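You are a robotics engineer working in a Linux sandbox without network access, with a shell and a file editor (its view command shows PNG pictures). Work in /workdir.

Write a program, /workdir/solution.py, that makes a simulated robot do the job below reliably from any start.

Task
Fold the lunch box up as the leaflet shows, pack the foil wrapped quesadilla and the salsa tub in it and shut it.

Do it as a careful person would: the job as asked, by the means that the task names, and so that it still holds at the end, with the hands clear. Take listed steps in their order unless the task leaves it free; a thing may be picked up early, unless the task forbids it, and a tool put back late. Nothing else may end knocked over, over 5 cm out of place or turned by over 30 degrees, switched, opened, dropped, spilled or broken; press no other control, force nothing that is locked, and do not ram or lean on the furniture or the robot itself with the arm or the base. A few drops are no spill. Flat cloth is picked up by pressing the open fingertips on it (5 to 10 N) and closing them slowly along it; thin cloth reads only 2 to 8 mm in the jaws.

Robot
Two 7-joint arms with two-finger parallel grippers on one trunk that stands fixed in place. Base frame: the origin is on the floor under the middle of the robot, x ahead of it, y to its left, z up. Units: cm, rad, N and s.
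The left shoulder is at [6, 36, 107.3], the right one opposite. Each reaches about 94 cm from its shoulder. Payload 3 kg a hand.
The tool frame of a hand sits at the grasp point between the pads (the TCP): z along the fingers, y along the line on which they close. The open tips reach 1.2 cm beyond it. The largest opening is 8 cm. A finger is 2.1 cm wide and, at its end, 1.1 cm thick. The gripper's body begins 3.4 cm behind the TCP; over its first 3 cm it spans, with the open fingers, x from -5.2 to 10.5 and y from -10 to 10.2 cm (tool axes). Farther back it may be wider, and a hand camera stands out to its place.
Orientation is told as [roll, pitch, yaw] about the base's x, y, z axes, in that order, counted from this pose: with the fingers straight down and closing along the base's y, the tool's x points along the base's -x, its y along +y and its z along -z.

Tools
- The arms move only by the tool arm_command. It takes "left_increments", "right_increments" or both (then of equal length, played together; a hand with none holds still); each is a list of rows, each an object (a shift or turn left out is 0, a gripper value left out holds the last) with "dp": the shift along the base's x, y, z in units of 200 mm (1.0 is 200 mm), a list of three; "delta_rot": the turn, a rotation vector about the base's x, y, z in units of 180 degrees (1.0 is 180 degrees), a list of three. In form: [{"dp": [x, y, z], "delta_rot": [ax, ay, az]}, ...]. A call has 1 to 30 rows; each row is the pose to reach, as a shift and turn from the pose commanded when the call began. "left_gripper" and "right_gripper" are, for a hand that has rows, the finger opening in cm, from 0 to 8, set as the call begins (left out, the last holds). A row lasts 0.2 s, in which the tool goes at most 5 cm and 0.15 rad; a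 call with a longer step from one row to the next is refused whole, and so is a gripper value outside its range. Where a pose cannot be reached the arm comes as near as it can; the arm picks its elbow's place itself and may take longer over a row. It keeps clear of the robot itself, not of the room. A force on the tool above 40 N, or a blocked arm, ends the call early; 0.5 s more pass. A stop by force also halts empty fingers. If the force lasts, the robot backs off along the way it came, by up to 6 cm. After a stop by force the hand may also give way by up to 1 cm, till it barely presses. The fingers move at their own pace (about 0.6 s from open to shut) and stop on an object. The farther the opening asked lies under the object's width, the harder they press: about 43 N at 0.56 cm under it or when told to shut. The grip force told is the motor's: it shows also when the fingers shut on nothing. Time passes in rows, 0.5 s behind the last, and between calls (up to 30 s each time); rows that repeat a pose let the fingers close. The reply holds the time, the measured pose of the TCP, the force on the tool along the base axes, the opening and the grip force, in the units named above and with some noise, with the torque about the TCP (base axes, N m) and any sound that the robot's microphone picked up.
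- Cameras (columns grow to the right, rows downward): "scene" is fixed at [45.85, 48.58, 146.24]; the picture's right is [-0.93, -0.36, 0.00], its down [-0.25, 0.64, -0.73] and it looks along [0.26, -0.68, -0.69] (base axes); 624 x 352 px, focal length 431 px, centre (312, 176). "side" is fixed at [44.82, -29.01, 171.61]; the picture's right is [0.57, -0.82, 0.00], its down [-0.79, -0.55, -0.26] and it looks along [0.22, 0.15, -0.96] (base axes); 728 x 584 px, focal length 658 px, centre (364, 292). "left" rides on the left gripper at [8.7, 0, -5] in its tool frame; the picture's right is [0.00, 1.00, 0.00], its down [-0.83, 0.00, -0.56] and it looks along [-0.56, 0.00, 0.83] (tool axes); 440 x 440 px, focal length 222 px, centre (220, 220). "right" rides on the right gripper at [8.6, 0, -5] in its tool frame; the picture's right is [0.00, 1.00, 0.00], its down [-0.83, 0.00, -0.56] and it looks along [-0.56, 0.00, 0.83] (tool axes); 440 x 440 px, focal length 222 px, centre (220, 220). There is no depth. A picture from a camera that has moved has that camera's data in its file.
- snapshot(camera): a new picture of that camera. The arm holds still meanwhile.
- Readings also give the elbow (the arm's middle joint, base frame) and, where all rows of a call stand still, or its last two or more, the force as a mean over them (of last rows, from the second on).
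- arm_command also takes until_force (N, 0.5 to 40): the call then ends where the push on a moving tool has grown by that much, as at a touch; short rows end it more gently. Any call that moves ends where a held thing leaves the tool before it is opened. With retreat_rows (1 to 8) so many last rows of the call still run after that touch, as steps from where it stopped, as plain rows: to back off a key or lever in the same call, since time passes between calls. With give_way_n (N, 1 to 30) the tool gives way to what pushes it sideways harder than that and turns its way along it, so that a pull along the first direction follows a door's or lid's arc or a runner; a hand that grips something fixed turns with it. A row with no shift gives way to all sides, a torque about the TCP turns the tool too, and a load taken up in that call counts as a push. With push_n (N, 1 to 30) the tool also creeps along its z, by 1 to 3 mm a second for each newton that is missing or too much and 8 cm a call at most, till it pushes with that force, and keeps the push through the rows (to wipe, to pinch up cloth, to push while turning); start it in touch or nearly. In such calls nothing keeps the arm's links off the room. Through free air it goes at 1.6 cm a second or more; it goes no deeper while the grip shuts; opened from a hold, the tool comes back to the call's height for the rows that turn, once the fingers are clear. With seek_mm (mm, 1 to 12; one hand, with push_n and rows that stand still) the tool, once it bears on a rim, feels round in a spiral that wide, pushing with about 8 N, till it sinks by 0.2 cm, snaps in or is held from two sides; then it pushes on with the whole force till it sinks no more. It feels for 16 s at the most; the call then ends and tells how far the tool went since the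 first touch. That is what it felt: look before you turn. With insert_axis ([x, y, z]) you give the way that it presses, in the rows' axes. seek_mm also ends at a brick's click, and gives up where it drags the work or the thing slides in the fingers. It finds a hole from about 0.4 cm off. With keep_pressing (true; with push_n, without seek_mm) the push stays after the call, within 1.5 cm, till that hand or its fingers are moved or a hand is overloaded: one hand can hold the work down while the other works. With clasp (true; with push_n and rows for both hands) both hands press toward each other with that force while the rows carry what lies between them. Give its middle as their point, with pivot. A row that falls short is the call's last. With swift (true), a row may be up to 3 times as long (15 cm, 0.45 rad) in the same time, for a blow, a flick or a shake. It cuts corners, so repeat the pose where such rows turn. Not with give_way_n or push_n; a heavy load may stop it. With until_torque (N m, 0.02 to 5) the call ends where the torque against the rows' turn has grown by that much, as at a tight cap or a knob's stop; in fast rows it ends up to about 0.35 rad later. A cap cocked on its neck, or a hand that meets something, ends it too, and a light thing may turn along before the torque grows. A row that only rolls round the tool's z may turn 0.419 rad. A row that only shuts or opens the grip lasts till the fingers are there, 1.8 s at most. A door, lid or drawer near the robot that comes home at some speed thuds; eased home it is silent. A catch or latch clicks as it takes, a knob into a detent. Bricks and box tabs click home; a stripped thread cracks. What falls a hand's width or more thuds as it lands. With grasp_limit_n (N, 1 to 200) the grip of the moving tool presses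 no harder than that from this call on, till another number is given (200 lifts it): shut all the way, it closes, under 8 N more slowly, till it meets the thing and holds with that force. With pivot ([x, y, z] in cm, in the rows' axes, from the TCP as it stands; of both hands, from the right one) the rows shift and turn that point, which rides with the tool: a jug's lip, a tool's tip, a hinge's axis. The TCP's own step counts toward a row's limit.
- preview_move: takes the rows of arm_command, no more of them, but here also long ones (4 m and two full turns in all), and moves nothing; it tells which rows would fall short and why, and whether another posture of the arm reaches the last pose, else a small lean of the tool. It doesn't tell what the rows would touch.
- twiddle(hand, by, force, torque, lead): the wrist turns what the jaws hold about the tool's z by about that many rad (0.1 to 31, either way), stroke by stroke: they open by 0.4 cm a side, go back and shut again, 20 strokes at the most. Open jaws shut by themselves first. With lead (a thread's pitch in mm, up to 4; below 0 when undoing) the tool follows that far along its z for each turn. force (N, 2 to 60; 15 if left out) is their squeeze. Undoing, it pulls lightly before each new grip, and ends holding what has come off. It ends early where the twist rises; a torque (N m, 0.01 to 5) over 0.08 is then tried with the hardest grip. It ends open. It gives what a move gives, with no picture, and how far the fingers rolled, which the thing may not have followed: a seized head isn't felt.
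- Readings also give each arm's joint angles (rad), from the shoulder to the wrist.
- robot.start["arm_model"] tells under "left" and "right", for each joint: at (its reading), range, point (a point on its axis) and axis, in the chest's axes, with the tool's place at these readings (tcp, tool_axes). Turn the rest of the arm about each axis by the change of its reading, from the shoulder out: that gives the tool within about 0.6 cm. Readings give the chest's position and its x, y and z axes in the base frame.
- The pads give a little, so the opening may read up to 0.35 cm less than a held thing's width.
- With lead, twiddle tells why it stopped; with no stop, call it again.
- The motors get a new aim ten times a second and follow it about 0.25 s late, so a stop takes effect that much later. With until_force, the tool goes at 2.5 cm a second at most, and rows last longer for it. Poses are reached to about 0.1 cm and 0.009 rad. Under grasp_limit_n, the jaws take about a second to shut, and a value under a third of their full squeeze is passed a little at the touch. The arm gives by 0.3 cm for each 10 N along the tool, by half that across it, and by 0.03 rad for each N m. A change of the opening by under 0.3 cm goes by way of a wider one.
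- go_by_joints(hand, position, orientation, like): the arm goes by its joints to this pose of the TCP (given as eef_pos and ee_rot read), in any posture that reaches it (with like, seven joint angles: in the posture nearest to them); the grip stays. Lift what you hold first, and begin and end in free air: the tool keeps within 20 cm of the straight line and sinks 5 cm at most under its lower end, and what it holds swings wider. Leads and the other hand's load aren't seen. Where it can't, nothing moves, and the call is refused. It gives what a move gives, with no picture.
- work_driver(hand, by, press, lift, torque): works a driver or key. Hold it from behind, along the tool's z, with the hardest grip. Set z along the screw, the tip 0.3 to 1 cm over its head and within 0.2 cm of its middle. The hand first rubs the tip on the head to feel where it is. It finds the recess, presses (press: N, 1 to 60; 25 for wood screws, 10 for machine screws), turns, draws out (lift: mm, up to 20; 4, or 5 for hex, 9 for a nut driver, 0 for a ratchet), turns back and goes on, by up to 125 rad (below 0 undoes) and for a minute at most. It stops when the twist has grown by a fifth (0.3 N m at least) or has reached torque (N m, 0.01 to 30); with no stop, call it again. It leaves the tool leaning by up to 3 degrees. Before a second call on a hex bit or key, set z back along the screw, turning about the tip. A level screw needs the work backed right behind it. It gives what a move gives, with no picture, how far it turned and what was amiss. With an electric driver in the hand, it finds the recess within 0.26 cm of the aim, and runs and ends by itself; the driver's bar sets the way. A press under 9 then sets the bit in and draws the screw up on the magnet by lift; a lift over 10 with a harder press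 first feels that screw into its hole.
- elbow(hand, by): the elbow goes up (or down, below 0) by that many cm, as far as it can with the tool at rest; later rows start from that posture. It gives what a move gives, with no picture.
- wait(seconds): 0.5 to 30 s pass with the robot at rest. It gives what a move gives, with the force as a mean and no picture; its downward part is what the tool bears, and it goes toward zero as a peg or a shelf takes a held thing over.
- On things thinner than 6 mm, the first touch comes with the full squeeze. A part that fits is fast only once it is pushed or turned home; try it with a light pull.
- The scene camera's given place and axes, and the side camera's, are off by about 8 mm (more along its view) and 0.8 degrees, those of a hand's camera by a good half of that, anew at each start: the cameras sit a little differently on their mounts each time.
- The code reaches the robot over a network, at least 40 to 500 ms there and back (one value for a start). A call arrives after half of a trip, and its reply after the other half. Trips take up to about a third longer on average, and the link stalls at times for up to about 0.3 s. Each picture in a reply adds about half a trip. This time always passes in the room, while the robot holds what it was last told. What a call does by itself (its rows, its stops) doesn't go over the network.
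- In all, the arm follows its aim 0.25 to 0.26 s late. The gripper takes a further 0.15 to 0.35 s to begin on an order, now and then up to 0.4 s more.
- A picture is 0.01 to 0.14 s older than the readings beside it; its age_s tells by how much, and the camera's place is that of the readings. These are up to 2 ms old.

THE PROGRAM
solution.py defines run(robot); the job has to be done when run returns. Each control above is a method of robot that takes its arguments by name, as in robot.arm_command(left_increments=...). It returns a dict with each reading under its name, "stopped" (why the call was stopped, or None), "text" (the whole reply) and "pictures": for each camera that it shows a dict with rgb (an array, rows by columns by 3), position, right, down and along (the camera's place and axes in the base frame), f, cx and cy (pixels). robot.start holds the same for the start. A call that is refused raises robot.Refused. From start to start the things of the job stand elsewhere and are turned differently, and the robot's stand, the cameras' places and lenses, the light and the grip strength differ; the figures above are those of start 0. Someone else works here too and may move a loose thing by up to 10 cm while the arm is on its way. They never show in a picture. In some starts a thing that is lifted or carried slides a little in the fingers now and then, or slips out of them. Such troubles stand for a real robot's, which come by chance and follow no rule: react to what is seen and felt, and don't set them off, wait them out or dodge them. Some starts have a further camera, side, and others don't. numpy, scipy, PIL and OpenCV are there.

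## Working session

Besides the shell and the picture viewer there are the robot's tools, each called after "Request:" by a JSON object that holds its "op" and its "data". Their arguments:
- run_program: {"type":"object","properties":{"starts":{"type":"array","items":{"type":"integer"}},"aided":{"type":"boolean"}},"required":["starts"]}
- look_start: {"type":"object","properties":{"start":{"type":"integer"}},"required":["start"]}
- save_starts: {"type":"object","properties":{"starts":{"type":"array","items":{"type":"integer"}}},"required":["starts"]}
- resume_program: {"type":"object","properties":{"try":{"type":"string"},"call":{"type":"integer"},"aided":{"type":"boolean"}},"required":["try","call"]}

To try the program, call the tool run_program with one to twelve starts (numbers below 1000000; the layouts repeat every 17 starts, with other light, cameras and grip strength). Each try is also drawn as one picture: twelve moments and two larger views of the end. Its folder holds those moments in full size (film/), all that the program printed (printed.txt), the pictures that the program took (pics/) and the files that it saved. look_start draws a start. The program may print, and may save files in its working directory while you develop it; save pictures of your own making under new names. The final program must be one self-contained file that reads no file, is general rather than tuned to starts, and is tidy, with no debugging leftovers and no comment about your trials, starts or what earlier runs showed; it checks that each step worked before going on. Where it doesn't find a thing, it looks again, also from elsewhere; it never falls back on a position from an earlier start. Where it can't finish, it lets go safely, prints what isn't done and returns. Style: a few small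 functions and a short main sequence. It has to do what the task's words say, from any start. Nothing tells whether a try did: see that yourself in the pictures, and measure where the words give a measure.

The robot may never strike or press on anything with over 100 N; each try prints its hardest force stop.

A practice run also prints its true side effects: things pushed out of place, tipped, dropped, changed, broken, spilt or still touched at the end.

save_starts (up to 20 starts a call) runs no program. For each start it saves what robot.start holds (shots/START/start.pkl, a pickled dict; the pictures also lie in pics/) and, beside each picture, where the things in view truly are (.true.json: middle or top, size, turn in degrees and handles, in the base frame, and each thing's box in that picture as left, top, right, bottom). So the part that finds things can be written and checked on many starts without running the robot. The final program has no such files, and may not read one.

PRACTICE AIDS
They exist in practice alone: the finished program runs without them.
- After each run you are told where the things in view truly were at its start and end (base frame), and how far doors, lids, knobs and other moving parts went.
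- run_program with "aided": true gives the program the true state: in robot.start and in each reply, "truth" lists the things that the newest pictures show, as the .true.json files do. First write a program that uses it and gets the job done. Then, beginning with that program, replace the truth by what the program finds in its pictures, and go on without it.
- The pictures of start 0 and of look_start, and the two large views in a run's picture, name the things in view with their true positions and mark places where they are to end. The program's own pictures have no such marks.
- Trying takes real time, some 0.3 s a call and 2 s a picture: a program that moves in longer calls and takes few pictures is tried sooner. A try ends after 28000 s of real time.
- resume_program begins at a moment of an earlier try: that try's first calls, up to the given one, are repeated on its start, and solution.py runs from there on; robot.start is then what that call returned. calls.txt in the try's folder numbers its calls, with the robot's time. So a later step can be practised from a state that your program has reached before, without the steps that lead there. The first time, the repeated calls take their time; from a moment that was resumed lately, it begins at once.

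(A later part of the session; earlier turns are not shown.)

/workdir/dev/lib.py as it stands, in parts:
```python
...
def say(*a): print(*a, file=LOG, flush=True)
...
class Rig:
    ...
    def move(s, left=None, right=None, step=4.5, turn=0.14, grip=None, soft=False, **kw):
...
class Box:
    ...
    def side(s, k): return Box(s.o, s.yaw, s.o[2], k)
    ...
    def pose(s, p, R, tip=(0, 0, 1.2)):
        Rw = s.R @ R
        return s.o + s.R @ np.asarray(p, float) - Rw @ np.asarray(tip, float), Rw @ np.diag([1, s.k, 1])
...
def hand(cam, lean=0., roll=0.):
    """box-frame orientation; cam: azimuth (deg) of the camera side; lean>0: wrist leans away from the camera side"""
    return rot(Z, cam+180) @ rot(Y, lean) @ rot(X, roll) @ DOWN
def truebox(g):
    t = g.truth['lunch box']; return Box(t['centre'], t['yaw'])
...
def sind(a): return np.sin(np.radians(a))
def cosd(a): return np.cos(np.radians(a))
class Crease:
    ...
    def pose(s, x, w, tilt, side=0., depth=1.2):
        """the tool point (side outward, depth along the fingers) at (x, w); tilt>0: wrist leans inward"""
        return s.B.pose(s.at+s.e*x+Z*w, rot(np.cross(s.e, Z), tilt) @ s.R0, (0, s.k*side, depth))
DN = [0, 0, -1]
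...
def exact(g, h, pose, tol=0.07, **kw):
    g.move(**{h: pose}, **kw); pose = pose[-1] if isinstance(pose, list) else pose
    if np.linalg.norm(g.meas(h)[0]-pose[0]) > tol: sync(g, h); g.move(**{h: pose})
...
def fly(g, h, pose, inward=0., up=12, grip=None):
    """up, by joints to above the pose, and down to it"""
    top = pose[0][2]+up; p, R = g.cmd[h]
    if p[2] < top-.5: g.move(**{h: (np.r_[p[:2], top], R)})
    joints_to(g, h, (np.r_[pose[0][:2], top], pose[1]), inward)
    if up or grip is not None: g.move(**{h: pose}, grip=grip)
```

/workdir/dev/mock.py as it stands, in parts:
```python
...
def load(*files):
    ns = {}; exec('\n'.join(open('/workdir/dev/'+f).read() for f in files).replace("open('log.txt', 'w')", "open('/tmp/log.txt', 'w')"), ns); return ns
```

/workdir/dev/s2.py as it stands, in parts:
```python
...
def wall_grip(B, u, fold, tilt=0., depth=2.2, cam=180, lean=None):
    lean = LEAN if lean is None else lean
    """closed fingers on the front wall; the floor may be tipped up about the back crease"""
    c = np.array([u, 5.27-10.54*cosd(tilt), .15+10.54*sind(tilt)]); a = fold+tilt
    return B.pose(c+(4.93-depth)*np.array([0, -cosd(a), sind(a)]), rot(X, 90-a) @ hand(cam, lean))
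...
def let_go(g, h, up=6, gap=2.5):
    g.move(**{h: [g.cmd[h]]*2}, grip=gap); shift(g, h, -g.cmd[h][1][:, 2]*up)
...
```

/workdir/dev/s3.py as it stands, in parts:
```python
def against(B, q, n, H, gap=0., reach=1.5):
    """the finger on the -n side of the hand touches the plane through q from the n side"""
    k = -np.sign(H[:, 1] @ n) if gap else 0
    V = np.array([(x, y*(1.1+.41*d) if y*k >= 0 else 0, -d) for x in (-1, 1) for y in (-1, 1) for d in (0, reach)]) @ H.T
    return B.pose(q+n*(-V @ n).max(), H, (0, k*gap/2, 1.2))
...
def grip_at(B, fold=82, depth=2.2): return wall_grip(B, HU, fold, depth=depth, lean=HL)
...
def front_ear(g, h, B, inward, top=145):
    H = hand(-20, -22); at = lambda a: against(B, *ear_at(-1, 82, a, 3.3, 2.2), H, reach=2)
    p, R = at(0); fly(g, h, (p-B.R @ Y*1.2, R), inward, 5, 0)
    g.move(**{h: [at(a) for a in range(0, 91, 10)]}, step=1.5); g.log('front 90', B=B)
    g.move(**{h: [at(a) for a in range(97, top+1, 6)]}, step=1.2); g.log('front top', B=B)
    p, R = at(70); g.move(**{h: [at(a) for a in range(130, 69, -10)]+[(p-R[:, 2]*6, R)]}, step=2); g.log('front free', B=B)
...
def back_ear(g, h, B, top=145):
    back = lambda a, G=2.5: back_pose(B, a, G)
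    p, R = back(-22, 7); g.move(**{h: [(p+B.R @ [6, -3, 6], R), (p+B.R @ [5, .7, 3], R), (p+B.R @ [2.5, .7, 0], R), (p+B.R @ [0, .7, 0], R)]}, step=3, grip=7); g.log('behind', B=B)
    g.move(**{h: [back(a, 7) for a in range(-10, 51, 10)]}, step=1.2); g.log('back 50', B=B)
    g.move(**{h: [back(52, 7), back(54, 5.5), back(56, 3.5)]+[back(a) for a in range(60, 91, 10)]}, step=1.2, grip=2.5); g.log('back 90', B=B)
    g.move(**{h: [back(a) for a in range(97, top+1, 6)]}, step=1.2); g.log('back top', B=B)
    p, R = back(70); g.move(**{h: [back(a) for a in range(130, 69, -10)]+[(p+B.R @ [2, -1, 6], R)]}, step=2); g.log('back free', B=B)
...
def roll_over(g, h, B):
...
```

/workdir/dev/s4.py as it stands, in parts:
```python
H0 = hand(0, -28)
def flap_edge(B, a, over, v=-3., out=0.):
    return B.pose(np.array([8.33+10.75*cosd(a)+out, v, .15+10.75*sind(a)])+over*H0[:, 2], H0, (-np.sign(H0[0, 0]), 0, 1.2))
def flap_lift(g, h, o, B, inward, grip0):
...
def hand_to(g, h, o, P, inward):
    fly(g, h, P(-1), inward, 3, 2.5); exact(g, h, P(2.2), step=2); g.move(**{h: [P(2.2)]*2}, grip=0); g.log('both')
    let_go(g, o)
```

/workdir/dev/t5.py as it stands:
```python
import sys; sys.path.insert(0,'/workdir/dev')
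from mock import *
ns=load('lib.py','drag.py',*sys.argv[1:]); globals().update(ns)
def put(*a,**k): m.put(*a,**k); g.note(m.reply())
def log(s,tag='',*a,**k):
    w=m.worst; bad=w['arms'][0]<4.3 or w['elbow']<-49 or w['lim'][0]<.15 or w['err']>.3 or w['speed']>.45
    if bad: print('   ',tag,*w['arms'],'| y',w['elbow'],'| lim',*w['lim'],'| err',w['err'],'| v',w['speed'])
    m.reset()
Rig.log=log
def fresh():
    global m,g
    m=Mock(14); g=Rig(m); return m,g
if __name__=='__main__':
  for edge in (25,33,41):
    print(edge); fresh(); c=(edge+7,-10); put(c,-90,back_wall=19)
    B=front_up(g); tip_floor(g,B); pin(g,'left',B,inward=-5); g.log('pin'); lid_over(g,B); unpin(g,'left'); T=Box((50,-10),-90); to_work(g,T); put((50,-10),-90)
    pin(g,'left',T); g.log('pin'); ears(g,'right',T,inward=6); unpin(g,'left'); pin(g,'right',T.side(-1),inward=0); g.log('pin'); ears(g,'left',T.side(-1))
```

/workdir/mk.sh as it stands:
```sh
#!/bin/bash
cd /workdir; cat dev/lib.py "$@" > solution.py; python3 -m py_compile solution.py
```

View /workdir/start0/pics/000_scene.png

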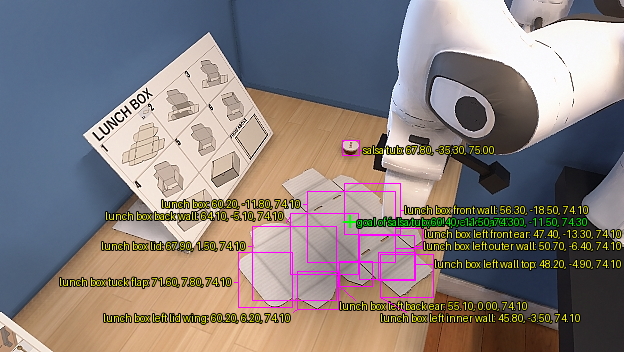

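View /workdir/start0/pics/000_side.png

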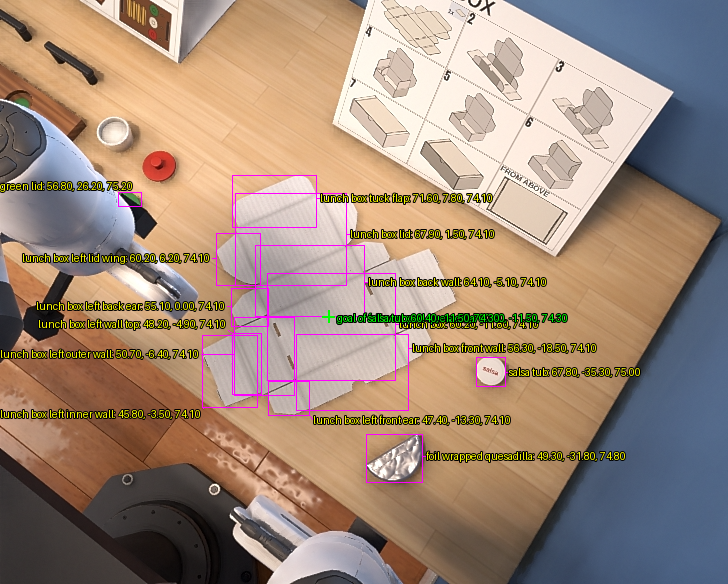

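```bash
cd /workdir; tail -22 runs/058_start14/log.txt | cut -c1-260; echo; tail -16 runs/060_start14/log.txt | cut -c1-260; ls runs/058_start14 runs/058_start14/film; sed -n 1,200p dev/model.py
```

```text
[35] front top: l[6.77 -2.32 3.90] F[0.6 1.4 0.1] g0.01 r[-5.78 -5.85 3.94] F[0.5 -0.1 0.0] g0.26 qr[0.2 0.4 0.3 2.5 1.8 0.3 -2.9] | BW=64 FW=82 LBE=-1 LFE=148 RBE=70 RFE=78 RLW=1? TF=1? @50.0,-9.9,-90
[36] front free: l[12.77 -3.78 9.18] F[-0.2 0.3 -0.1] g0.01 e[0.08 0.02 -0.20] 0.4d r[-5.79 -5.83 3.93] F[-0.8 0.1 1.0] g0.26 qr[0.2 0.4 0.3 2.5 1.8 0.3 -2.9] | BW=65 FW=82 LBE=-1 LFE=76 RBE=70 RFE=78 RLW=1? TF=1? @50.0,-9.9,-90
[37] behind: l[11.97 13.40 1.87] F[7.0 2.1 2.6] g7.02 e[0.49 0.13 0.20] 0.4d r[-6.02 -5.85 3.97] F[-5.5 -1.0 0.9] g0.26 e[-0.28 -0.05 0.06] 1.6d qr[0.2 0.4 0.3 2.5 1.8 0.3 -2.9] | BW=66 FW=82 LBE=-1 LFE=76? LLW=5 RBE=70 RFE=78 RLW=1? TF=1? @50.2,-10.4,-92
[38] back 50: l[14.77 6.72 3.16] F[1.2 0.6 -0.7] g7.01 r[-5.76 -5.85 3.95] F[0.1 -0.6 0.5] g0.26 qr[0.2 0.4 0.3 2.5 1.8 0.3 -2.9] | BW=66? FW=82 LBE=40 LFE=76 RBE=70 RFE=78 RLW=1? TF=1? @49.9,-9.9,-90
[39] back 90: l[10.94 2.78 4.24] F[1.2 0.5 -0.4] g2.48 e[0.03 0.26 0.04] 0.4d r[-5.79 -5.84 3.96] F[-1.1 -0.5 1.2] g0.26 qr[0.2 0.4 0.3 2.5 1.8 0.3 -2.9] | BW=66 FW=82 LBE=89 LFE=76 RBE=70 RFE=78 RLW=1? TF=1? @50.0,-9.9,-90
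[40] back top: l[7.10 3.60 4.22] F[0.9 -0.4 0.3] g2.51 r[-5.77 -5.82 3.97] F[-0.8 -0.5 0.3] g0.26 qr[0.2 0.4 0.3 2.5 1.8 0.3 -2.9] | BW=66 FW=81 LBE=146 LFE=76 RBE=70 RFE=78 RLW=1? TF=1? @50.0,-9.9,-90
[41] back free: l[14.49 2.58 9.86] F[0.1 -0.1 0.2] g2.51 r[-5.75 -5.83 3.96] F[0.9 -0.5 0.8] g0.26 qr[0.2 0.4 0.3 2.5 1.8 0.3 -2.9] | BW=66? FW=81 LBE=74 LFE=76 RBE=70 RFE=78 RLW=1? TF=1? @50.0,-9.9,-90
[41] ears done: l[52.58 4.49 83.86] F[-0.1 0.1 0.2] g2.51 r[44.17 -15.75 77.96] F[-0.5 0.9 0.8] g0.26 qr[0.2 0.4 0.3 2.5 1.8 0.3 -2.9] | BW=66? FW=81 LBE=74 LFE=76 RBE=70 RFE=78 RLW=1? TF=1? @50.0,-9.9,-90
[42] lifted: l[14.46 2.59 9.83] F[-0.2 -0.2 0.1] g2.51 r[-5.76 -5.95 7.47] F[-0.1 -0.0 1.0] g0.26 e[-0.02 0.11 0.10] 0.3d qr[0.2 0.2 0.3 2.6 1.9 0.4 -3.0] | BW=66? FW=61 LBE=74 LFE=76 RBE=70 RFE=78 RIW=1 RLW=1? ROW=4 RWT=1 TF=1? @49.9,-9.3,-90 tilt18
[47] level: l[16.56 -3.04 4.74] F[1.3 -1.2 -0.2] g0.00 r[-5.74 -6.01 3.89] F[-2.3 1.1 1.7] g0.26 qr[0.3 0.4 0.2 2.5 2.0 0.3 -3.1] | BW=64 FW=77 LBE=74 LFE=76 LIW=8 LOW=33 LWT=9 RBE=70 RFE=78 RIW=1 RLW=1? ROW=1 RWT=1 TF=1? @50.1,-9.9,-91
[48] flap 70: l[12.52 -3.07 9.03] F[1.8 0.9 0.0] g0.00 r[-5.74 -6.09 3.89] F[-0.9 0.6 1.5] g0.26 qr[0.3 0.4 0.2 2.5 2.0 0.3 -3.1] | BW=64? FW=77 LBE=79 LFE=83 LIW=6 LOW=69 LWT=6 RBE=70 RFE=78 RIW=1 RLW=1? ROW=1 RWT=1 TF=1? @50.0,-9.9,-90
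[50] flap 88: l[10.28 -1.51 10.26] F[0.5 0.0 0.5] g0.00 r[-5.68 -5.31 3.94] F[-0.4 -0.2 0.6] g0.26 | BW=64? FW=90 LBE=87 LFE=89 LIW=4 LOW=85 LWT=5 RBE=70 RFE=78 RIW=1 RLW=1? ROW=1 RWT=1 TF=1? @50.0,-9.8,-90
[51] b 50: l[5.87 -1.47 9.60] F[2.7 -0.9 0.6] g0.00 r[-5.72 -5.28 3.92] F[-1.3 -1.0 1.1] g0.26 | BW=64 FW=90 LBE=94 LFE=90 LIW=13 LOW=90 LWT=37 RBE=70 RFE=78 RIW=1? RLW=1? ROW=1 RWT=1 TF=1? @50.0,-9.9,-90
[52] b 85: l[8.07 -0.03 6.85] F[-0.9 -2.7 4.5] g5.48 e[-0.01 -0.03 0.19] 0.4d r[-5.64 -5.26 3.92] F[3.4 0.4 0.7] g0.26 | BW=64 FW=90 LBE=84 LFE=88 LIW=36 LOW=72 LWT=67 RBE=70 RFE=78 RIW=1? RLW=1? ROW=1 RWT=1 TF=1? @50.1,-9.8,-90
[53] b 105: l[7.56 -0.03 5.81] F[-3.6 -2.9 10.7] g5.54 e[-0.30 -0.03 0.50] 0.8d r[-5.64 -5.26 3.92] F[2.4 1.4 0.4] g0.26 | BW=64 FW=89 LBE=94 LFE=89 LIW=81 LOW=81 LWT=31 RBE=70 RFE=78 RIW=1? RLW=1? ROW=1 RWT=1 TF=1? @50.1,-9.8,-90
[54] b 135: l[6.88 0.00 4.15] F[-0.4 0.9 5.3] g3.78 e[-0.09 -0.00 0.35] 0.5d r[-5.71 -5.29 3.92] F[-2.3 -1.5 3.3] g0.26 | BW=64 FW=90 LBE=92 LFE=89 LIW=87 LOW=89 LWT=45 RBE=70 RFE=78 RIW=1? RLW=1? ROW=1 RWT=1 TF=1? @50.0,-9.9,-90
[55] b 155: l[7.25 -0.01 4.07] F[-1.2 -4.2 14.3] g2.92 e[-0.27 -0.01 0.80] 0.5d r[-5.71 -5.29 3.92] F[-1.9 -0.4 0.4] g0.26 | BW=65 FW=90 LBE=89 LFE=89 LIW=103 LOW=88 LWT=37 RBE=70 RFE=78 RIW=1? RLW=1? ROW=1 RWT=1 TF=1? @50.0,-9.9,-90
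[56] pinch: l[7.56 0.01 4.07] F[-10.4 -3.0 15.2] g2.93 e[-0.66 0.01 1.02] 1.5d r[-5.43 -5.28 3.94] F[5.1 1.4 0.2] g0.26 e[0.31 -0.01 -0.01] 0.4d | BW=65 FW=90 LBE=89 LFE=89 LIW=107 LOW=89 LWT=34 RBE=70 RFE=78 RIW=1? RLW=1? ROW=1 RWT=1 TF=1? @50.1,-9.6,-90
[57] down: l[7.57 0.02 4.05] F[-2.8 -7.8 31.6] g2.84 e[-0.65 0.02 1.60] 1.3d r[-5.43 -5.28 3.94] F[5.5 1.5 0.0] g0.26 e[0.31 -0.01 -0.01] 0.4d | BW=65 FW=89 LBE=89 LFE=89 LIW=108 LOW=89 LWT=34 RBE=70 RFE=78 RIW=1? RLW=1? ROW=1 RWT=1 TF=1? @50.1,-9.6,-90
   STOP stopped in row 3 (left hand): the force on the tool passed its limit at 42 N (the readings are from after the stop); the commanded pose is now the measured one
[58] HALT: l[50.12 -2.43 78.10] F[-0.3 -0.9 3.7] g2.93 r[44.82 -15.42 77.95] F[0.3 0.2 -0.2] g0.26 | BW=65 FW=89 LBE=89 LFE=89 LIW=107 LOW=89 LWT=34 RBE=70 RFE=78 RIW=1? RLW=1? ROW=1 RWT=1 TF=1? @50.2,-9.6,-90
[]

[9] above: r[8.80 0.02 7.06] F[0.3 0.2 0.8] g7.01 | BW=65 FW=59 LBE=74? LFE=75? LOW=42? RBE=72 RFE=79 @50.2,-9.9,-88
[10] gap 7: r[8.89 0.06 6.56] F[-0.4 0.6 4.5] g7.00 | BW=64 FW=60 LBE=74? LFE=75? LOW=42? RBE=72 RFE=78 @50.3,-9.9,-88
[11] gap 5.8: r[8.78 -0.01 6.44] F[0.3 1.2 5.2] g5.80 | BW=64 FW=65 LBE=74? LFE=75? LOW=42? RBE=72 RFE=80 @50.3,-9.9,-88
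[12] gap 4.6: r[8.97 -0.02 6.25] F[0.7 1.4 5.7] g4.58 | BW=64 FW=70 LBE=74? LFE=75? LOW=42? RBE=72 RFE=76 @50.4,-9.9,-88
[13] gap 3.4: r[8.84 -0.01 6.08] F[0.7 1.7 4.9] g3.37 | BW=64 FW=73 LBE=74? LFE=75? LOW=42? RBE=72 RFE=77 @50.4,-9.9,-88
[14] gap 2.3: r[8.87 0.04 5.91] F[0.0 0.2 3.4] g2.25 | BW=64 FW=71 LBE=74? LFE=75? LOW=42? RBE=72 RFE=76 @50.4,-9.9,-87
[15] gap 1.3: r[8.78 -0.05 5.49] F[0.3 0.4 2.9] g1.32 | BW=64 FW=76 LBE=74? LFE=75? LOW=42? RBE=72 RFE=74 @50.0,-9.7,-88
[16] pressed: r[8.94 -0.02 5.04] F[3.7 -2.2 11.2] g1.28 | BW=66 FW=83 LBE=74? LFE=75? LOW=42? RBE=70 RFE=71 @49.7,-9.6,-88
[19] raised: l[10.43 -1.66 9.59] F[0.3 -0.6 1.9] g0.00 e[0.01 -0.16 0.11] 0.4d r[-9.47 0.30 4.88] F[-3.3 0.7 14.1] g1.21 e[-0.11 -0.01 -0.16] 0.1d | BW=68? FW=84? LBE=85 LFE=88 LIW=7 LOW=80 LWT=12 RBE=68 RFE=69 @49.7,-9.6,-88
[20] b 50: l[6.09 -1.61 9.58] F[2.1 -1.6 0.7] g0.00 e[0.13 -0.11 0.04] 0.5d r[-9.49 0.30 4.84] F[-4.7 -1.3 13.4] g1.22 e[-0.13 -0.01 -0.20] 0.1d | BW=68? FW=84 LBE=96 LFE=99 LIW=13 LOW=91 LWT=36 RBE=69 RFE=69 ROW=3 @49.8,-9.6,-89 tilt3
[21] b 85: l[8.05 -0.15 6.60] F[1.8 1.4 1.7] g5.46 e[-0.03 -0.15 -0.06] 0.3d r[-9.37 0.25 4.18] F[-4.0 -2.7 13.3] g1.26 e[-0.02 -0.06 -0.86] 0.2d | BW=68? FW=93 LBE=99 LFE=90 LIW=19 LOW=90 LWT=70 RBE=54 RFE=48 @50.2,-8.4,-91
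[22] b 105: l[7.82 -0.11 5.47] F[1.5 -0.2 1.6] g5.46 e[-0.04 -0.11 0.16] 0.3d r[-9.52 0.23 3.87] F[-5.8 -1.0 10.0] g1.27 e[-0.17 -0.09 -1.17] 0.2d | BW=68? FW=92 LBE=94 LFE=90 LIW=35 LOW=90 LWT=71 RBE=51 RFE=45 @50.2,-8.3,-91
[23] b 135: l[7.56 0.11 4.29] F[15.7 0.7 13.9] g3.93 e[0.60 0.11 0.49] 0.9d r[-9.77 0.35 3.56] F[-10.0 1.1 10.5] g1.18 e[-0.41 0.04 -1.48] 0.7d | BW=84 FW=82 LBE=93 LFE=92 LIW=50 LOW=91 LWT=76 RBE=50 RFE=53 @50.4,-8.6,-90
   STOP stopped in row 3 (left hand): the held thing left the tool; the commanded pose is now the measured one
[24] HALT: l[49.51 -1.28 77.79] F[-1.0 4.1 1.6] g2.55 r[50.41 -19.23 77.59] F[1.2 -8.2 10.9] g1.22 | BW=84? FW=81 LBE=90 LFE=93 LIW=79 LOW=90 LWT=71 RBE=52 RFE=53 @50.3,-8.6,-90
[]
runs/058_start14:
calls.txt
film
film.png
log.txt
printed.txt
solution.py

runs/058_start14/film:
00_107s.png
01_113s.png
02_121s.png
03_140s.png
04_149s.png
05_158s.png
06_169s.png
07_181s.png
08_192s.png
09_213s.png
10_226s.png
11_231s.png
import numpy as np, cv2, itertools
from scipy.spatial import ConvexHull
from scipy.spatial.transform import Rotation as Rot
np.set_printoptions(precision=2, suppress=True, linewidth=200)
DOWN = np.diag([-1., 1., -1.]); X, Y, Z = np.eye(3)
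def rot(axis, deg):
    a = np.asarray(axis, float); return Rot.from_rotvec(a/np.linalg.norm(a)*np.radians(deg)).as_matrix()
def hand(cam, lean=0., roll=0.): return rot(Z, cam+180) @ rot(Y, lean) @ rot(X, roll) @ DOWN
class Hull:
    def __init__(s, name, P, raw=None):
        s.name = name
        if raw: s.V, s.E, s.S, s.edges = raw; return
        P = np.asarray(P, float); h = ConvexHull(P); s.V = P
        s.E = np.unique(h.equations.round(5), axis=0)
        ed = {}
        for t, eq in zip(h.simplices, h.equations):
            for a, b in itertools.combinations(sorted(t), 2): ed.setdefault((a, b), []).append(eq[:3])
        s.edges = [k for k, n in ed.items() if n[0] @ n[1] < 0.9999]
        s.S = np.vstack([np.linspace(P[a], P[b], int(np.linalg.norm(P[a]-P[b])/0.25)+2) for a, b in s.edges])
    def at(s, p, R):
        n = s.E[:, :3] @ R.T
        return Hull(s.name, None, (s.V @ R.T+p, np.c_[n, s.E[:, 3]-n @ p], s.S @ R.T+p, s.edges))
    def sd(s, P): return (P @ s.E[:, :3].T+s.E[:, 3]).max(1)
def dist(a, b):
    if (np.maximum(a.V.min(0)-b.V.max(0), b.V.min(0)-a.V.max(0))).max() > 4: return 4.
    return min(a.sd(b.S).min(), b.sd(a.S).min())
def cub(x, y, z): return list(itertools.product(x, y, z))
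def cyl(r, z0, z1, n=12): return [(r*np.cos(a), r*np.sin(a), z) for a in np.arange(n)*2*np.pi/n for z in (z0, z1)]
FING = [Hull('f+' if k > 0 else 'f-', cub((-1., 1.), (0, k*1.1), (1.2,))+cub((-1.05, 1.05), (0, k*2.5), (-2.2, -3.4))) for k in (1, -1)]
cam = np.array(cub((-1.3, 1.3), (-1.4, 1.4), (-2.8, 0))) @ rot(Y, -34).T+[8.7, 0, -5]
BODY = [Hull('body', cub((-2, 2), (-9.6, 9.6), (-3.4,))+cub((-2.2, 2.2), (-10.2, 10.2), (-4.5, -10.9))+cub((-3.1, 3.1), (-2, 2), (-9.5, -11))),
        Hull('bbox', cub((-5.2, -2.8), (-1.8, 1.8), (-4.3, -8.2))), Hull('cam', cam),
        Hull('stalk', cub((3,), (-.5, .5), (-9, -10))+cub((9,), (-.5, .5), (-6.7, -7.7))), Hull('l7', cyl(4.5, -11, -27))]
def hand_hulls(p, R, gap=0):
    return [FING[0].at(p+R[:, 1]*gap/2, R), FING[1].at(p-R[:, 1]*gap/2, R)]+[h.at(p, R) for h in BODY]
def at_tip(q, R, T=(0, 0, 1.2), gap=0): return hand_hulls(np.asarray(q, float)-R @ np.asarray(T, float), R, gap)
def slab(name, poly): return Hull(name, [(u, v, w) for u, v in poly for w in (0, .3)])
def rect(u0, u1, v0, v1): return [(u0, v0), (u1, v0), (u1, v1), (u0, v1)]
HZ = 0.15
PAN = {'floor': (None, None, None, rect(-8.2, 8.2, -5.15, 5.15)),
       'FW': ('floor', (0, -5.27), -X, rect(-7.9, 7.9, -10.2, -5.4)), 'BW': ('floor', (0, 5.27), X, rect(-7.9, 7.9, 5.4, 10.2)),
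       'LID': ('BW', (0, 10.31), X, rect(-7.1, 7.1, 10.45, 20.35)),
       'TF': ('LID', (0, 20.48), X, [(-6.7, 20.6), (6.7, 20.6), (6.7, 23), (6, 24.3), (4.6, 24.95), (-4.6, 24.95), (-6, 24.3), (-6.7, 23)])}
for S, k in (('L', -1), ('R', 1)):
    m = lambda P: [(k*u, v) for u, v in P]; ax = -k*Y
    ear = [(8.15, 5.55), (12.5, 5.55), (12.87, 5.95), (12.87, 8.55), (10.4, 10.05), (8.15, 10.2)]
    PAN[S+'OW'] = ('floor', (k*8.33, 0), ax, m(rect(8.45, 13.3, -5.4, 5.4)))
    PAN[S+'WT'] = (S+'OW', (k*13.42, 0), ax, m(rect(13.45, 14.1, -5.05, 5.05)))
    PAN[S+'IW'] = (S+'WT', (k*14.12, 0), ax, m([(14.25, -5.05), (19.06, -4.7), (19.06, 4.7), (14.25, 5.05)]))
    PAN[S+'FE'] = ('FW', (k*8., 0), ax, m([(u, -v) for u, v in ear])); PAN[S+'BE'] = ('BW', (k*8., 0), ax, m(ear))
    PAN[S+'LW'] = ('LID', (k*7.2, 0), ax, m([(7.35, 10.6), (8.6, 11), (10, 12.7), (11.35, 15), (11.35, 18.5), (7.35, 19.8)]))
SL = {n: slab(n, p[3]) for n, p in PAN.items()}
def frames(ang):
    F = {}
    for n, (par, piv, ax, _) in PAN.items():
        if par is None: F[n] = (np.zeros(3), np.eye(3)); continue
        c = np.array([*piv, HZ]); R = rot(ax, ang.get(n, 0)); p0, R0 = F[par]
        F[n] = (p0+R0 @ (c-R @ c), R0 @ R)
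    return F
def card(**ang): return [SL[n].at(*f) for n, f in frames(ang).items()]
def on(n, u, v, w=0., **ang):
    p, R = frames(ang)[n]; return p+R @ np.array([u, v, w])
def clear(A, B, lim=0.6, skip=()):
    return {f'{a.name}/{b.name}': round(float(d), 2) for a in A for b in B if a.name != b.name+'x' and (a.name, b.name) not in skip and (d := dist(a, b)) < lim}
def low(A, lim=0.6): return {h.name: round(float(h.V[:, 2].min()), 2) for h in A if h.V[:, 2].min() < lim}
def draw(groups, name='/tmp/m.png', views=((0, 0), (90, 0), (0, 90)), s=11, c=(0, 2, 8), size=480):
    ims = []
    for az, el in views:
        Rv = (rot(Z, az) @ rot(X, -el)).T; im = np.full((size, size, 3), 255, np.uint8)
        pr = lambda P: np.stack([size/2+s*((P-c) @ Rv.T)[..., 0], size/2-s*((P-c) @ Rv.T)[..., 2]], -1).round().astype(int)
        for G, col in zip(groups, [(0, 0, 0), (0, 0, 220), (220, 0, 0), (0, 150, 0)]):
            for h in G:
                q = pr(h.V)
                for a, b in h.edges: cv2.line(im, tuple(map(int, q[a])), tuple(map(int, q[b])), col, 1, cv2.LINE_AA)
        ims.append(im)
    if name: cv2.imwrite(name, np.hstack(ims))
    return np.hstack(ims)
```

```bash
cd /workdir; grep -E "(FW|BW|front wall|back wall)[^0-9]{0,4}1[2-7][0-9]" runs/*/log.txt runs/*/printed.txt 2>/dev/null | cut -c1-250 | head -50; python3 - <<'E'
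import json,glob
t=json.load(open(glob.glob('shots/14/pics/*side*.true.json')[0])) if glob.glob('shots/14/pics/*side*.true.json') else json.load(open(glob.glob('shots/14/pics/*.true.json')[0]))
t=t if isinstance(t,list) else t.get('things',t)
for x in t[:6]: print(x)
E
```

```text
runs/014_start5/log.txt:[46] 135: r[4.95 -4.21 4.17] F[3.1 -10.3 7.7] e[-0.05 -0.32 0.30] 2.5d | FW=124 @47.5,-6.0,-99
runs/014_start5/log.txt:[49] 150: r[4.98 -3.60 3.49] F[5.9 -14.2 11.2] e[-0.02 -0.37 0.42] 3.1d | FW=138 LFE=-7 RFE=-7 @47.5,-6.0,-99
runs/039_start14/log.txt:[45] lid 155: l[-16.94 -0.05 1.58] F[-1.7 -0.2 18.7] g6.07 e[0.28 0.03 0.44] 0.8d r[2.01 -5.42 6.93] F[-0.5 0.8 0.9] g0.02 | BW=135 FW=60 LID=31 RWT=1? TF=1 @41.7,-9.8,-96
runs/039_start14/log.txt:[46] lid 159: l[-16.94 -0.05 1.58] F[-3.1 -1.3 19.1] g6.07 e[0.28 0.03 0.44] 0.8d r[2.05 -5.71 6.13] F[0.6 0.5 2.2] g0.02 | BW=136 FW=60 LBE=-2 LID=35 RWT=1? TF=1 @41.7,-9.8,-96
runs/039_start14/log.txt:[49] front 150: l[-16.88 0.01 1.59] F[1.0 1.0 17.2] g6.01 e[0.33 0.09 0.45] 0.5d r[3.93 -3.31 3.83] F[1.8 -6.7 13.7] g0.02 e[-0.07 -0.08 0.55] 0.2d | BW=70 FW=140 LBE=-1 LFE=-4 LID=17 RBE=-1 RFE=-4 RWT=1 TF=1? @42.3,-9.9,-94
runs/039_start14/log.txt:[51] front 158: l[-16.96 0.12 1.63] F[0.1 0.2 0.9] g6.01 r[3.92 -2.93 3.66] F[-1.2 0.2 2.5] g0.55 | BW=69 FW=137 LBE=-1 LFE=-8 LID=17? RBE=-1 RFE=-8 RWT=1 TF=1? @43.2,-9.9,-93
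runs/040_start14/log.txt:[26] swung: l[-5.46 -2.82 3.93] F[-1.4 1.9 8.0] g0.23 e[0.04 -0.03 0.23] 0.2d r[17.08 13.40 5.97] F[0.5 -0.3 0.2] g8.00 e[-0.16 -0.08 -0.12] 0.1d | BW=16 FW=125 LWT=1 RWT=1 @31.0,-9.5,-90
runs/048_start14/log.txt:[35] swung: l[-6.35 -2.93 3.42] F[0.1 -2.0 12.4] g0.24 r[11.52 20.59 15.53] F[0.9 0.2 0.6] g8.00 e[0.12 0.09 0.06] 0.3d | FW=125 RBE=1 RFE=1 RLW=1 @31.9,-9.2,-92
runs/052_start14/log.txt:[54] lid 140: l[-17.37 0.25 1.59] F[1.7 -2.5 20.0] g5.99 e[-0.14 0.45 0.66] 0.5d r[3.46 -2.53 8.73] F[0.9 -0.1 0.7] g0.02 | BW=135 FW=58 LID=8 RBE=1? RLW=1 TF=1 @31.4,-9.4,-93
runs/052_start14/log.txt:[55] lid 147: l[-17.37 0.25 1.59] F[0.2 -2.3 18.7] g5.99 e[-0.14 0.45 0.66] 0.5d r[3.49 -3.31 7.56] F[-0.9 1.9 1.5] g0.02 | BW=138 FW=58 LBE=-4 LID=14 RBE=1? RLW=1 TF=1 @31.4,-9.4,-93
runs/053_start14/log.txt:[48] lid 140: l[-17.29 -0.18 1.58] F[-0.7 -1.6 21.8] g5.92 e[-0.08 -0.13 0.69] 0.4d r[3.56 -2.52 8.78] F[0.4 1.1 1.8] g0.00 | BW=135 FW=38 LID=8 RBE=1? RLW=1 ROW=1? TF=1 @32.9,-9.3,-99
runs/053_start14/log.txt:[49] lid 147: l[-17.29 -0.18 1.58] F[-0.2 -0.7 21.0] g5.92 e[-0.08 -0.13 0.69] 0.4d r[3.55 -3.15 7.90] F[1.5 0.6 2.1] g0.00 e[0.05 0.09 0.13] 0.1d | BW=138 FW=38 LBE=-3 LID=13 RBE=1? RLW=1 ROW=1? TF=1 @32.9,-9.3,-99
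runs/055_start14/log.txt:[4] over: l[-17.23 0.18 1.61] F[1.9 0.8 16.3] g6.03 e[-0.04 0.04 0.61] 0.6d r[3.08 -3.98 4.18] F[0.8 -2.9 1.7] g0.00 | BW=68 FW=128 LBE=-1 RBE=-1 RLW=1? @51.2,-9.9,-91
runs/055_start14/log.txt:[5] over more: l[-17.23 0.18 1.61] F[2.1 1.6 15.9] g6.03 e[-0.04 0.04 0.61] 0.5d r[3.06 -3.67 3.93] F[0.1 -2.2 3.2] g0.00 e[0.06 0.07 0.12] 0.1d | BW=68 FW=134 LBE=-1 RBE=-1 RLW=1? @51.2,-9.9,-91
{'name': 'lunch box', 'centre': [46.8, -7.0, 74.1], 'size': [16.6, 10.5, 0.3], 'yaw': -74.0, 'tilt': 0, 'foot_top_z': [74.0, 74.3], 'box': [364, 283, 496, 379]}
{'name': 'foil wrapped quesadilla', 'centre': [40.9, -37.6, 74.8], 'size': [8.8, 4.7, 1.7], 'yaw': -6.0, 'tilt': 0, 'foot_top_z': [74.0, 75.7], 'box': [195, 242, 236, 301]}
{'name': 'lunch box inside', 'top': [47.2, -6.9, 74.3], 'size': [12.2, 7.8], 'yaw': -74.0}
{'name': 'salsa tub', 'centre': [51.3, -33.1, 75.0], 'size': [4.2, 4.2, 2.0], 'yaw': -116.0, 'tilt': 0, 'foot_top_z': [74.0, 76.0], 'box': [224, 330, 255, 360]}
{'name': 'lunch box left wall top', 'centre': [43.0, 6.3, 74.1], 'moves': 'turns', 'axis': [0.96, 0.28, 0.0], 'pivot': [43.1, 5.9, 74.1], 'now': 0.0, 'shut_open': [90.0, 0.0], 'box': [513, 278, 535, 345]}
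{'name': 'lunch box left outer wall', 'centre': [43.8, 3.5, 74.1], 'moves': 'turns', 'axis': [0.96, 0.28, 0.0], 'pivot': [44.5, 1.0, 74.1], 'now': -0.0, 'shut_open': [90.0, 0.0], 'box': [477, 276, 532, 355]}
```

```bash
cd /workdir; cat dev/mock.py dev/t11.py dev/t12.py; cat dev/e15.py; sed -n 80,90p runs/058_start14/calls.txt | cut -c1-200; head -22 runs/061_start14/log.txt | cut -c1-230
```

```text
"""kinematic stand-in for the robot: postures, joint limits, elbow, arm-arm distance"""
import pickle, numpy as np
from scipy.spatial.transform import Rotation as Rot
DOWN = np.diag([-1., 1., -1.])
def rv(a, t):
    K = np.array([[0, -a[2], a[1]], [a[2], 0, -a[0]], [-a[1], a[0], 0]]); return np.eye(3)+np.sin(t)*K+(1-np.cos(t))*K @ K
class Mock:
    class Refused(Exception): pass
    def __init__(s, st=14):
        S = pickle.load(open(f'/workdir/shots/{st}/start.pkl', 'rb')); s.S = S; s.M = S['arm_model']; s.CH = np.array(S['chest position'])
        s.q = {h: np.array(S[h+'_joint angles']) for h in ('left', 'right')}; s.gap = dict(left=8, right=8)
        s.A = {h: (np.array(m['axis'])/np.linalg.norm(m['axis'], axis=1)[:, None], np.array(m['point'])) for h, m in s.M.items() if h in s.q}
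        s.cmd = {h: s.fk(h, s.q[h])[:2] for h in s.q}; s.t = 0; s.truth = []; s.reset(); s.start = {**S, **s.reply()}; s.hook = None
    def reset(s): s.worst = dict(arms=(99,), elbow=99, lim=(9,), err=0, speed=0)
    def fk(s, h, q):
        m = s.M[h]; R = np.eye(3); t = np.zeros(3); a = []; p = []
        for ax, pt, d in zip(*s.A[h], q-m['at']):
            a.append(R @ ax); p.append(R @ pt+t); r = rv(ax, d); t = t+R @ (pt-r @ pt); R = R @ r
        P = R @ m['tcp']+t; a = np.array(a); p = np.array(p)
        return P+s.CH, Rot.from_matrix(R @ np.array(m['tool_axes']).T).as_matrix(), np.c_[np.cross(a, P-p), a*20].T, a, p+s.CH
    def solve(s, h, q, P, R, like=None, n=5):
        rg = np.array(s.M[h]['range']); q = q.copy()
        for i in range(n):
            p, r, J = s.fk(h, q)[:3]; e = np.r_[P-p, 20*Rot.from_matrix(R @ r.T).as_rotvec()]
            if like is None and np.abs(e).max() < .02: break
            for k in range(2):
                Ji = J.T @ np.linalg.inv(J @ J.T+np.eye(6)*.05); d = Ji @ e
                if like is not None and i < n-10: d += (np.eye(7)-Ji @ J) @ (like-q)*.3
                d *= min(1, .25/max(1e-9, np.abs(d).max())); bad = (q+d < rg[:, 0]) | (q+d > rg[:, 1])
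                if not bad.any(): break
                J = J*~bad
            q = np.clip(q+d, rg[:, 0], rg[:, 1])
        return q, np.linalg.norm(e)
    def balls(s, h, q):
        P, R, _, a, p = s.fk(h, q); E, W = p[3], p[4]; f = a[4]*np.sign(a[4] @ (W-E)); a6 = a[5]; z = R[:, 2]; out = []
        def cap(n, u, v, r): out.extend((n, c, r) for c in np.linspace(u, v, int(np.linalg.norm(u-v)/2.5)+2))
        cap('elbow', E-6*a[3], E+6*a[3], 6); cap('fore', W-34*f, W-21*f, 6); cap('fork', W-20*f+6*a6, W+8*a6, 4.8); cap('l6', W-2*a6, W+5*a6, 5.2)
        cap('l7', P-25*z, P-13*z, 5); cap('hand', P-7*z-8*R[:, 1], P-7*z+8*R[:, 1], 4); cap('cam', P-7*z+9*R[:, 0], P-8*z, 1.8)
        return [o[0] for o in out], np.array([o[1] for o in out]), np.array([o[2] for o in out])
    def apart(s, q=None):
        q = q or s.q; (n, c, r), (m, d, t) = [s.balls(h, q[h]) for h in ('left', 'right')]
        D = np.linalg.norm(c[:, None]-d, axis=2)-r[:, None]-t
        H = np.isin(n, ('hand', 'cam'))[:, None] & np.isin(m, ('hand', 'cam')); D = D+H*30
        i, j = np.unravel_index(D.argmin(), D.shape); return round(D[i, j], 1), n[i], m[j]
    def check(s):
        w = s.worst; w['arms'] = min(w['arms'], s.apart()); n, c, r = s.balls('right', s.q['right']); w['elbow'] = min(w['elbow'], round((c[:, 1]-r).min(), 1))
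        for h, q in s.q.items():
            rg = np.array(s.M[h]['range']); d = np.minimum(q-rg[:, 0], rg[:, 1]-q); w['lim'] = min(w['lim'], (round(d.min(), 2), h[0], int(d.argmin())+1))
        if s.hook: s.hook(s)
    def reply(s):
        r = dict(stopped=None, text='', time_s=s.t, truth=s.truth, pictures={})
        for h, q in s.q.items():
            p, R = s.cmd[h]
            r.update({h+'_eef_pos': p, h+'_ee_rot': Rot.from_matrix(R @ DOWN).as_euler('xyz'), h+'_contact_force': np.zeros(3), h+'_finger_gap': s.gap[h], h+'_joint angles': q, h+'_grasp_force': 0, h+'_elbow': s.fk(h, q)[4][3], h+'_wrist_torque': np.zeros(3)})
        return r
    def arm_command(s, **a):
        hs = [h for h in s.q if h+'_increments' in a]; c0 = dict(s.cmd)
        for h in hs: s.gap[h] = a.get(h+'_gripper', s.gap[h])
        for i in range(len(a[hs[0]+'_increments'])):
            for h in hs:
                row = a[h+'_increments'][i]; s.cmd[h] = (c0[h][0]+20*np.array(row.get('dp', [0]*3)), Rot.from_rotvec(np.pi*np.array(row.get('delta_rot', [0]*3))).as_matrix() @ c0[h][1])
                q, e = s.solve(h, s.q[h], *s.cmd[h], n=8); s.worst['speed'] = max(s.worst['speed'], round(np.abs(q-s.q[h]).max(), 2)); s.q[h] = q; s.worst['err'] = max(s.worst['err'], round(e, 1))
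            s.t += .2; s.check()
        s.t += .6; return s.reply()
    def go_by_joints(s, hand, position, orientation, like):
        s.cmd[hand] = (np.array(position), Rot.from_euler('xyz', orientation).as_matrix() @ DOWN); q0 = s.q[hand]
        q, e = s.solve(hand, np.array(like), *s.cmd[hand], like=np.array(like), n=80); s.worst['err'] = max(s.worst['err'], round(e, 1)); keep = s.cmd[hand]
        for f in np.linspace(0, 1, 9)[1:]: s.q[hand] = q0+(q-q0)*f; s.cmd[hand] = s.fk(hand, s.q[hand])[:2]; s.check()
        s.cmd[hand] = keep; s.t += 2; return s.reply()
    def preview_move(s, **a): return s.reply()
    def put(s, c, yaw, **ang):
        s.truth = [dict(name='lunch box', centre=list(c), yaw=yaw, tilt=0)]+[dict(name='lunch box '+k.replace('_', ' '), now=v) for k, v in ang.items()]
def load(*files):
    ns = {}; exec('\n'.join(open('/workdir/dev/'+f).read() for f in files).replace("open('log.txt', 'w')", "open('/tmp/log.txt', 'w')"), ns); return ns
import sys; sys.path.insert(0,'/workdir/dev')
from t5 import *
m,g=fresh(); put((50,-10),-90); B=truebox(g); M=B.side(-1)
joints_to(g,'left',grip_at(B,82),-7); p,R=back_pose(B,70,2.5); joints_to(g,'right',(p+B.R@[2,-1,6],R),2); m.reset(); m.start={**m.start,**m.reply()}; run(m)
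import sys; sys.path.insert(0,'/workdir/dev')
from t5 import *
import model as md
B=Box((0,0),0,0)
for a,G in ((-22,7),(-10,7),(0,7),(20,7),(40,7),(50,7)):
    p,R=back_pose(B,a,G); A=md.hand_hulls(p,R,G)
    for bw in (58,70):
        print(a,bw,p,md.low(A,1.2),md.clear(A,md.card(BW=bw,FW=82,RFE=77,RBE=max(a-6,0)),.5))
def run(robot):
    g = Rig(robot)
    try:
        g.log('start'); B = truebox(g); M = B.side(-1)
        flap_free(g, 'left', M); let_go(g, 'right'); g.log('let go', B=B); B = truebox(g); M = B.side(-1)
        press_ears(g, 'right', B); B = truebox(g); M = B.side(-1)
        raise_flap(g, 'left', M, -6); roll_over(g, 'left', M)
    except Halt: say([l for l in g.r['text'].split('\n') if 'lean' in l])
80 149.1 s arm_command
81 151.8 s arm_command
82 155.2 s arm_command
83 158.3 s arm_command
84 160.9 s arm_command
85 163.4 s arm_command
86 166.5 s arm_command
87 169.2 s go_by_joints
88 170.1 s arm_command
89 171.2 s arm_command
90 172.6 s arm_command
[0] start: l[44.26 -4.29 78.21] F[-0.1 0.8 7.9] g0.29 r[52.66 -24.40 83.86] F[1.2 0.0 -0.1] g2.51 | FW=81 RBE=73 RFE=79 @50.2,-9.9,-90
[1] lifted: l[-5.75 -6.18 7.62] F[-0.5 -0.1 0.3] g0.27 e[-0.01 -0.12 -0.55] 0.5d r[14.55 2.46 9.83] F[-0.2 0.2 0.4] g2.51 ql[0.6 0.6 -0.1 2.3 -1.1 -0.5 0.1] | FW=62 LOW=2 RBE=72 RFE=79 @49.9,-10.2,-90 tilt18
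[6] level: l[-5.86 -6.16 4.05] F[-3.1 -1.8 13.5] g0.27 e[-0.12 -0.10 0.18] 0.5d r[16.48 -3.09 4.75] F[1.3 -0.0 -1.4] g0.01 ql[0.7 0.6 -0.1 2.3 -1.0 -0.4 0.0] | BW=64 FW=78 RBE=72 RFE=79 RIW=9 ROW=31 RWT=10 @50.2,-9.6,-90
[7] flap 70: l[-5.85 -6.18 4.04] F[-2.5 -0.9 13.8] g0.26 e[-0.11 -0.12 0.17] 0.1d r[12.55 -2.99 9.01] F[1.2 -0.3 -0.7] g0.01 | BW=64? FW=77 RBE=77 RFE=82 RIW=6 ROW=66 RWT=7 @50.2,-9.6,-90
[8] flap free: l[-5.82 -6.19 4.05] F[0.3 -0.2 14.0] g0.26 e[-0.08 -0.13 0.18] 0.3d r[23.61 -3.11 10.19] F[0.4 0.2 1.6] g0.01 | BW=64 FW=77 RBE=77? RFE=79 ROW=29 @50.1,-9.7,-90
[14] both: l[44.23 -4.23 78.13] F[-4.1 3.2 19.7] g0.24 e[-0.17 -0.07 0.22] 0.2d r[44.20 -13.44 78.03] F[0.1 -0.3 1.2] g0.26 | BW=64 FW=82 RBE=72 RFE=79 ROW=29 @50.0,-9.8,-90
[19] front 90: l[9.82 -2.48 3.80] F[1.3 -0.8 -0.6] g0.00 r[-3.73 -5.73 4.03] F[-1.1 -0.3 1.3] g0.26 | BW=65 FW=82 LFE=85 RBE=72 RFE=79 ROW=29 @50.1,-10.0,-91
[20] front top: l[6.81 -2.41 3.87] F[0.1 2.2 0.0] g0.00 | BW=66 FW=82 LFE=149 RBE=72 RFE=79 ROW=29 @50.1,-9.9,-90
[21] front free: l[12.78 -3.89 9.39] F[0.2 0.2 -0.4] g0.00 r[-3.69 -5.76 4.04] F[-1.0 -0.2 0.4] g0.26 | BW=66 FW=82 LFE=76 RBE=72 RFE=79 ROW=29 @50.1,-9.9,-90
   STOP stopped in row 10 (left hand): the force on the tool passed its limit at 40 N (the readings are from after the stop); the commanded pose is now the measured one
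[22] HALT: l[63.33 4.68 75.88] F[-0.7 0.2 -0.1] g7.00 | BW=66 FW=82 LFE=76 RBE=72 RFE=79 ROW=29 @50.1,-9.9,-90
[]
```

```bash
cd /workdir
cat > dev/s5.py <<'E'
def flap_face(B, a, r=9., v=-3.): return np.array([8.33+r*cosd(a)+.15*sind(a), v, .15+r*sind(a)-.15*cosd(a)]), np.array([sind(a), 0, -cosd(a)])
def flap_over(g, h, B, top=108):
    at = lambda a: against(B, *flap_face(B, a), H0)
    g.move(**{h: [at(a) for a in range(72, top+1, 6)]}, step=1.5); g.log('flap top', B=B)
    p, R = flap_edge(B, 42, 2, out=1.5)
    g.move(**{h: [at(a) for a in range(100, 69, -10)]+[flap_edge(B, a, 2) for a in (60, 50)]+[(p, R), (p-R[:, 2]*7, R)]}, step=2); g.log('flap free', B=B)
def clamp(B, u, v, z, G=6.2):
    H = hand(180, 75); return B.pose((u, v, z), H, (-1.05, np.sign(H[1, 1])*G/2, 1.2))
def clamp_walls(g, h, B, inward):
    fly(g, h, clamp(B, 14, 11, 7.5), inward, 4, 6.2)
    g.move(**{h: [clamp(B, 8, 11, 5.9), clamp(B, 8, 6.2, 5.9)]}, step=1.5); g.log('forward', B=B)
    exact(g, h, clamp(B, 7.5, 5.45, 4.9), step=.6); g.log('above', B=B)
    g.move(**{h: [g.cmd[h]]*8}, push_n=15, insert_axis=DN, keep_pressing=True); g.log('pressed', B=B)
def flap_up(g, h, B, inward):
    H = lambda a: hand(270, 0, np.interp(a, (35, 70), (32, 20)))
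    edge = lambda a, out=0: B.pose(np.array([8.33+10.75*cosd(a)+out, -1.5, .15+10.75*sind(a)-2]), H(a), (0, 1.9*np.sign(-H(a)[0, 1]), 1.2))
    fly(g, h, edge(32, 2), inward, 6, 0)
    g.move(**{h: [edge(a) for a in range(32, 73, 8)]+[against(B, *flap_face(B, a, v=-1.5), H(a)) for a in (80, 88)]}, step=1.5); g.log('flap 88', B=B)
E
cat > dev/e17.py <<'E'
def run(robot):
    g = Rig(robot)
    try:
        g.log('start'); B = Box((50, -10), -90); M = B.side(-1)
        flap_lift(g, 'right', 'left', B, 2, grip_at(B, 78)); g.move(left=grip_at(B, 68), turn=.07)
        flap_over(g, 'right', B); g.move(left=grip_at(B, 80), turn=.07)
        W = lambda a, d=2.2: wall_grip(M, -3.6, a, depth=d, lean=-5)
        hand_to(g, 'right', 'left', lambda d: W(80, d), -1)
        front_ear(g, 'left', M, -10); back_ear(g, 'left', M)
        g.move(right=W(90), turn=.05); g.log('ears done', B=M)
        clamp_walls(g, 'left', M, -4); let_go(g, 'right'); g.log('let go', B=B); B = truebox(g)
        flap_up(g, 'right', B, 2); roll_over(g, 'right', B)
    except Halt: say([l for l in g.r['text'].split('\n') if 'lean' in l])
E
cat dev/t5.py; ./mk.sh dev/drag.py dev/s2.py dev/s3.py dev/s4.py dev/s5.py dev/e17.py
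```

```text
import sys; sys.path.insert(0,'/workdir/dev')
from mock import *
ns=load('lib.py','drag.py',*sys.argv[1:]); globals().update(ns)
def put(*a,**k): m.put(*a,**k); g.note(m.reply())
def log(s,tag='',*a,**k):
    w=m.worst; bad=w['arms'][0]<4.3 or w['elbow']<-49 or w['lim'][0]<.15 or w['err']>.3 or w['speed']>.45
    if bad: print('   ',tag,*w['arms'],'| y',w['elbow'],'| lim',*w['lim'],'| err',w['err'],'| v',w['speed'])
    m.reset()
Rig.log=log
def fresh():
    global m,g
    m=Mock(14); g=Rig(m); return m,g
if __name__=='__main__':
  for edge in (25,33,41):
    print(edge); fresh(); c=(edge+7,-10); put(c,-90,back_wall=19)
    B=front_up(g); tip_floor(g,B); pin(g,'left',B,inward=-5); g.log('pin'); lid_over(g,B); unpin(g,'left'); T=Box((50,-10),-90); to_work(g,T); put((50,-10),-90)
    pin(g,'left',T); g.log('pin'); ears(g,'right',T,inward=6); unpin(g,'left'); pin(g,'right',T.side(-1),inward=0); g.log('pin'); ears(g,'left',T.side(-1))
```

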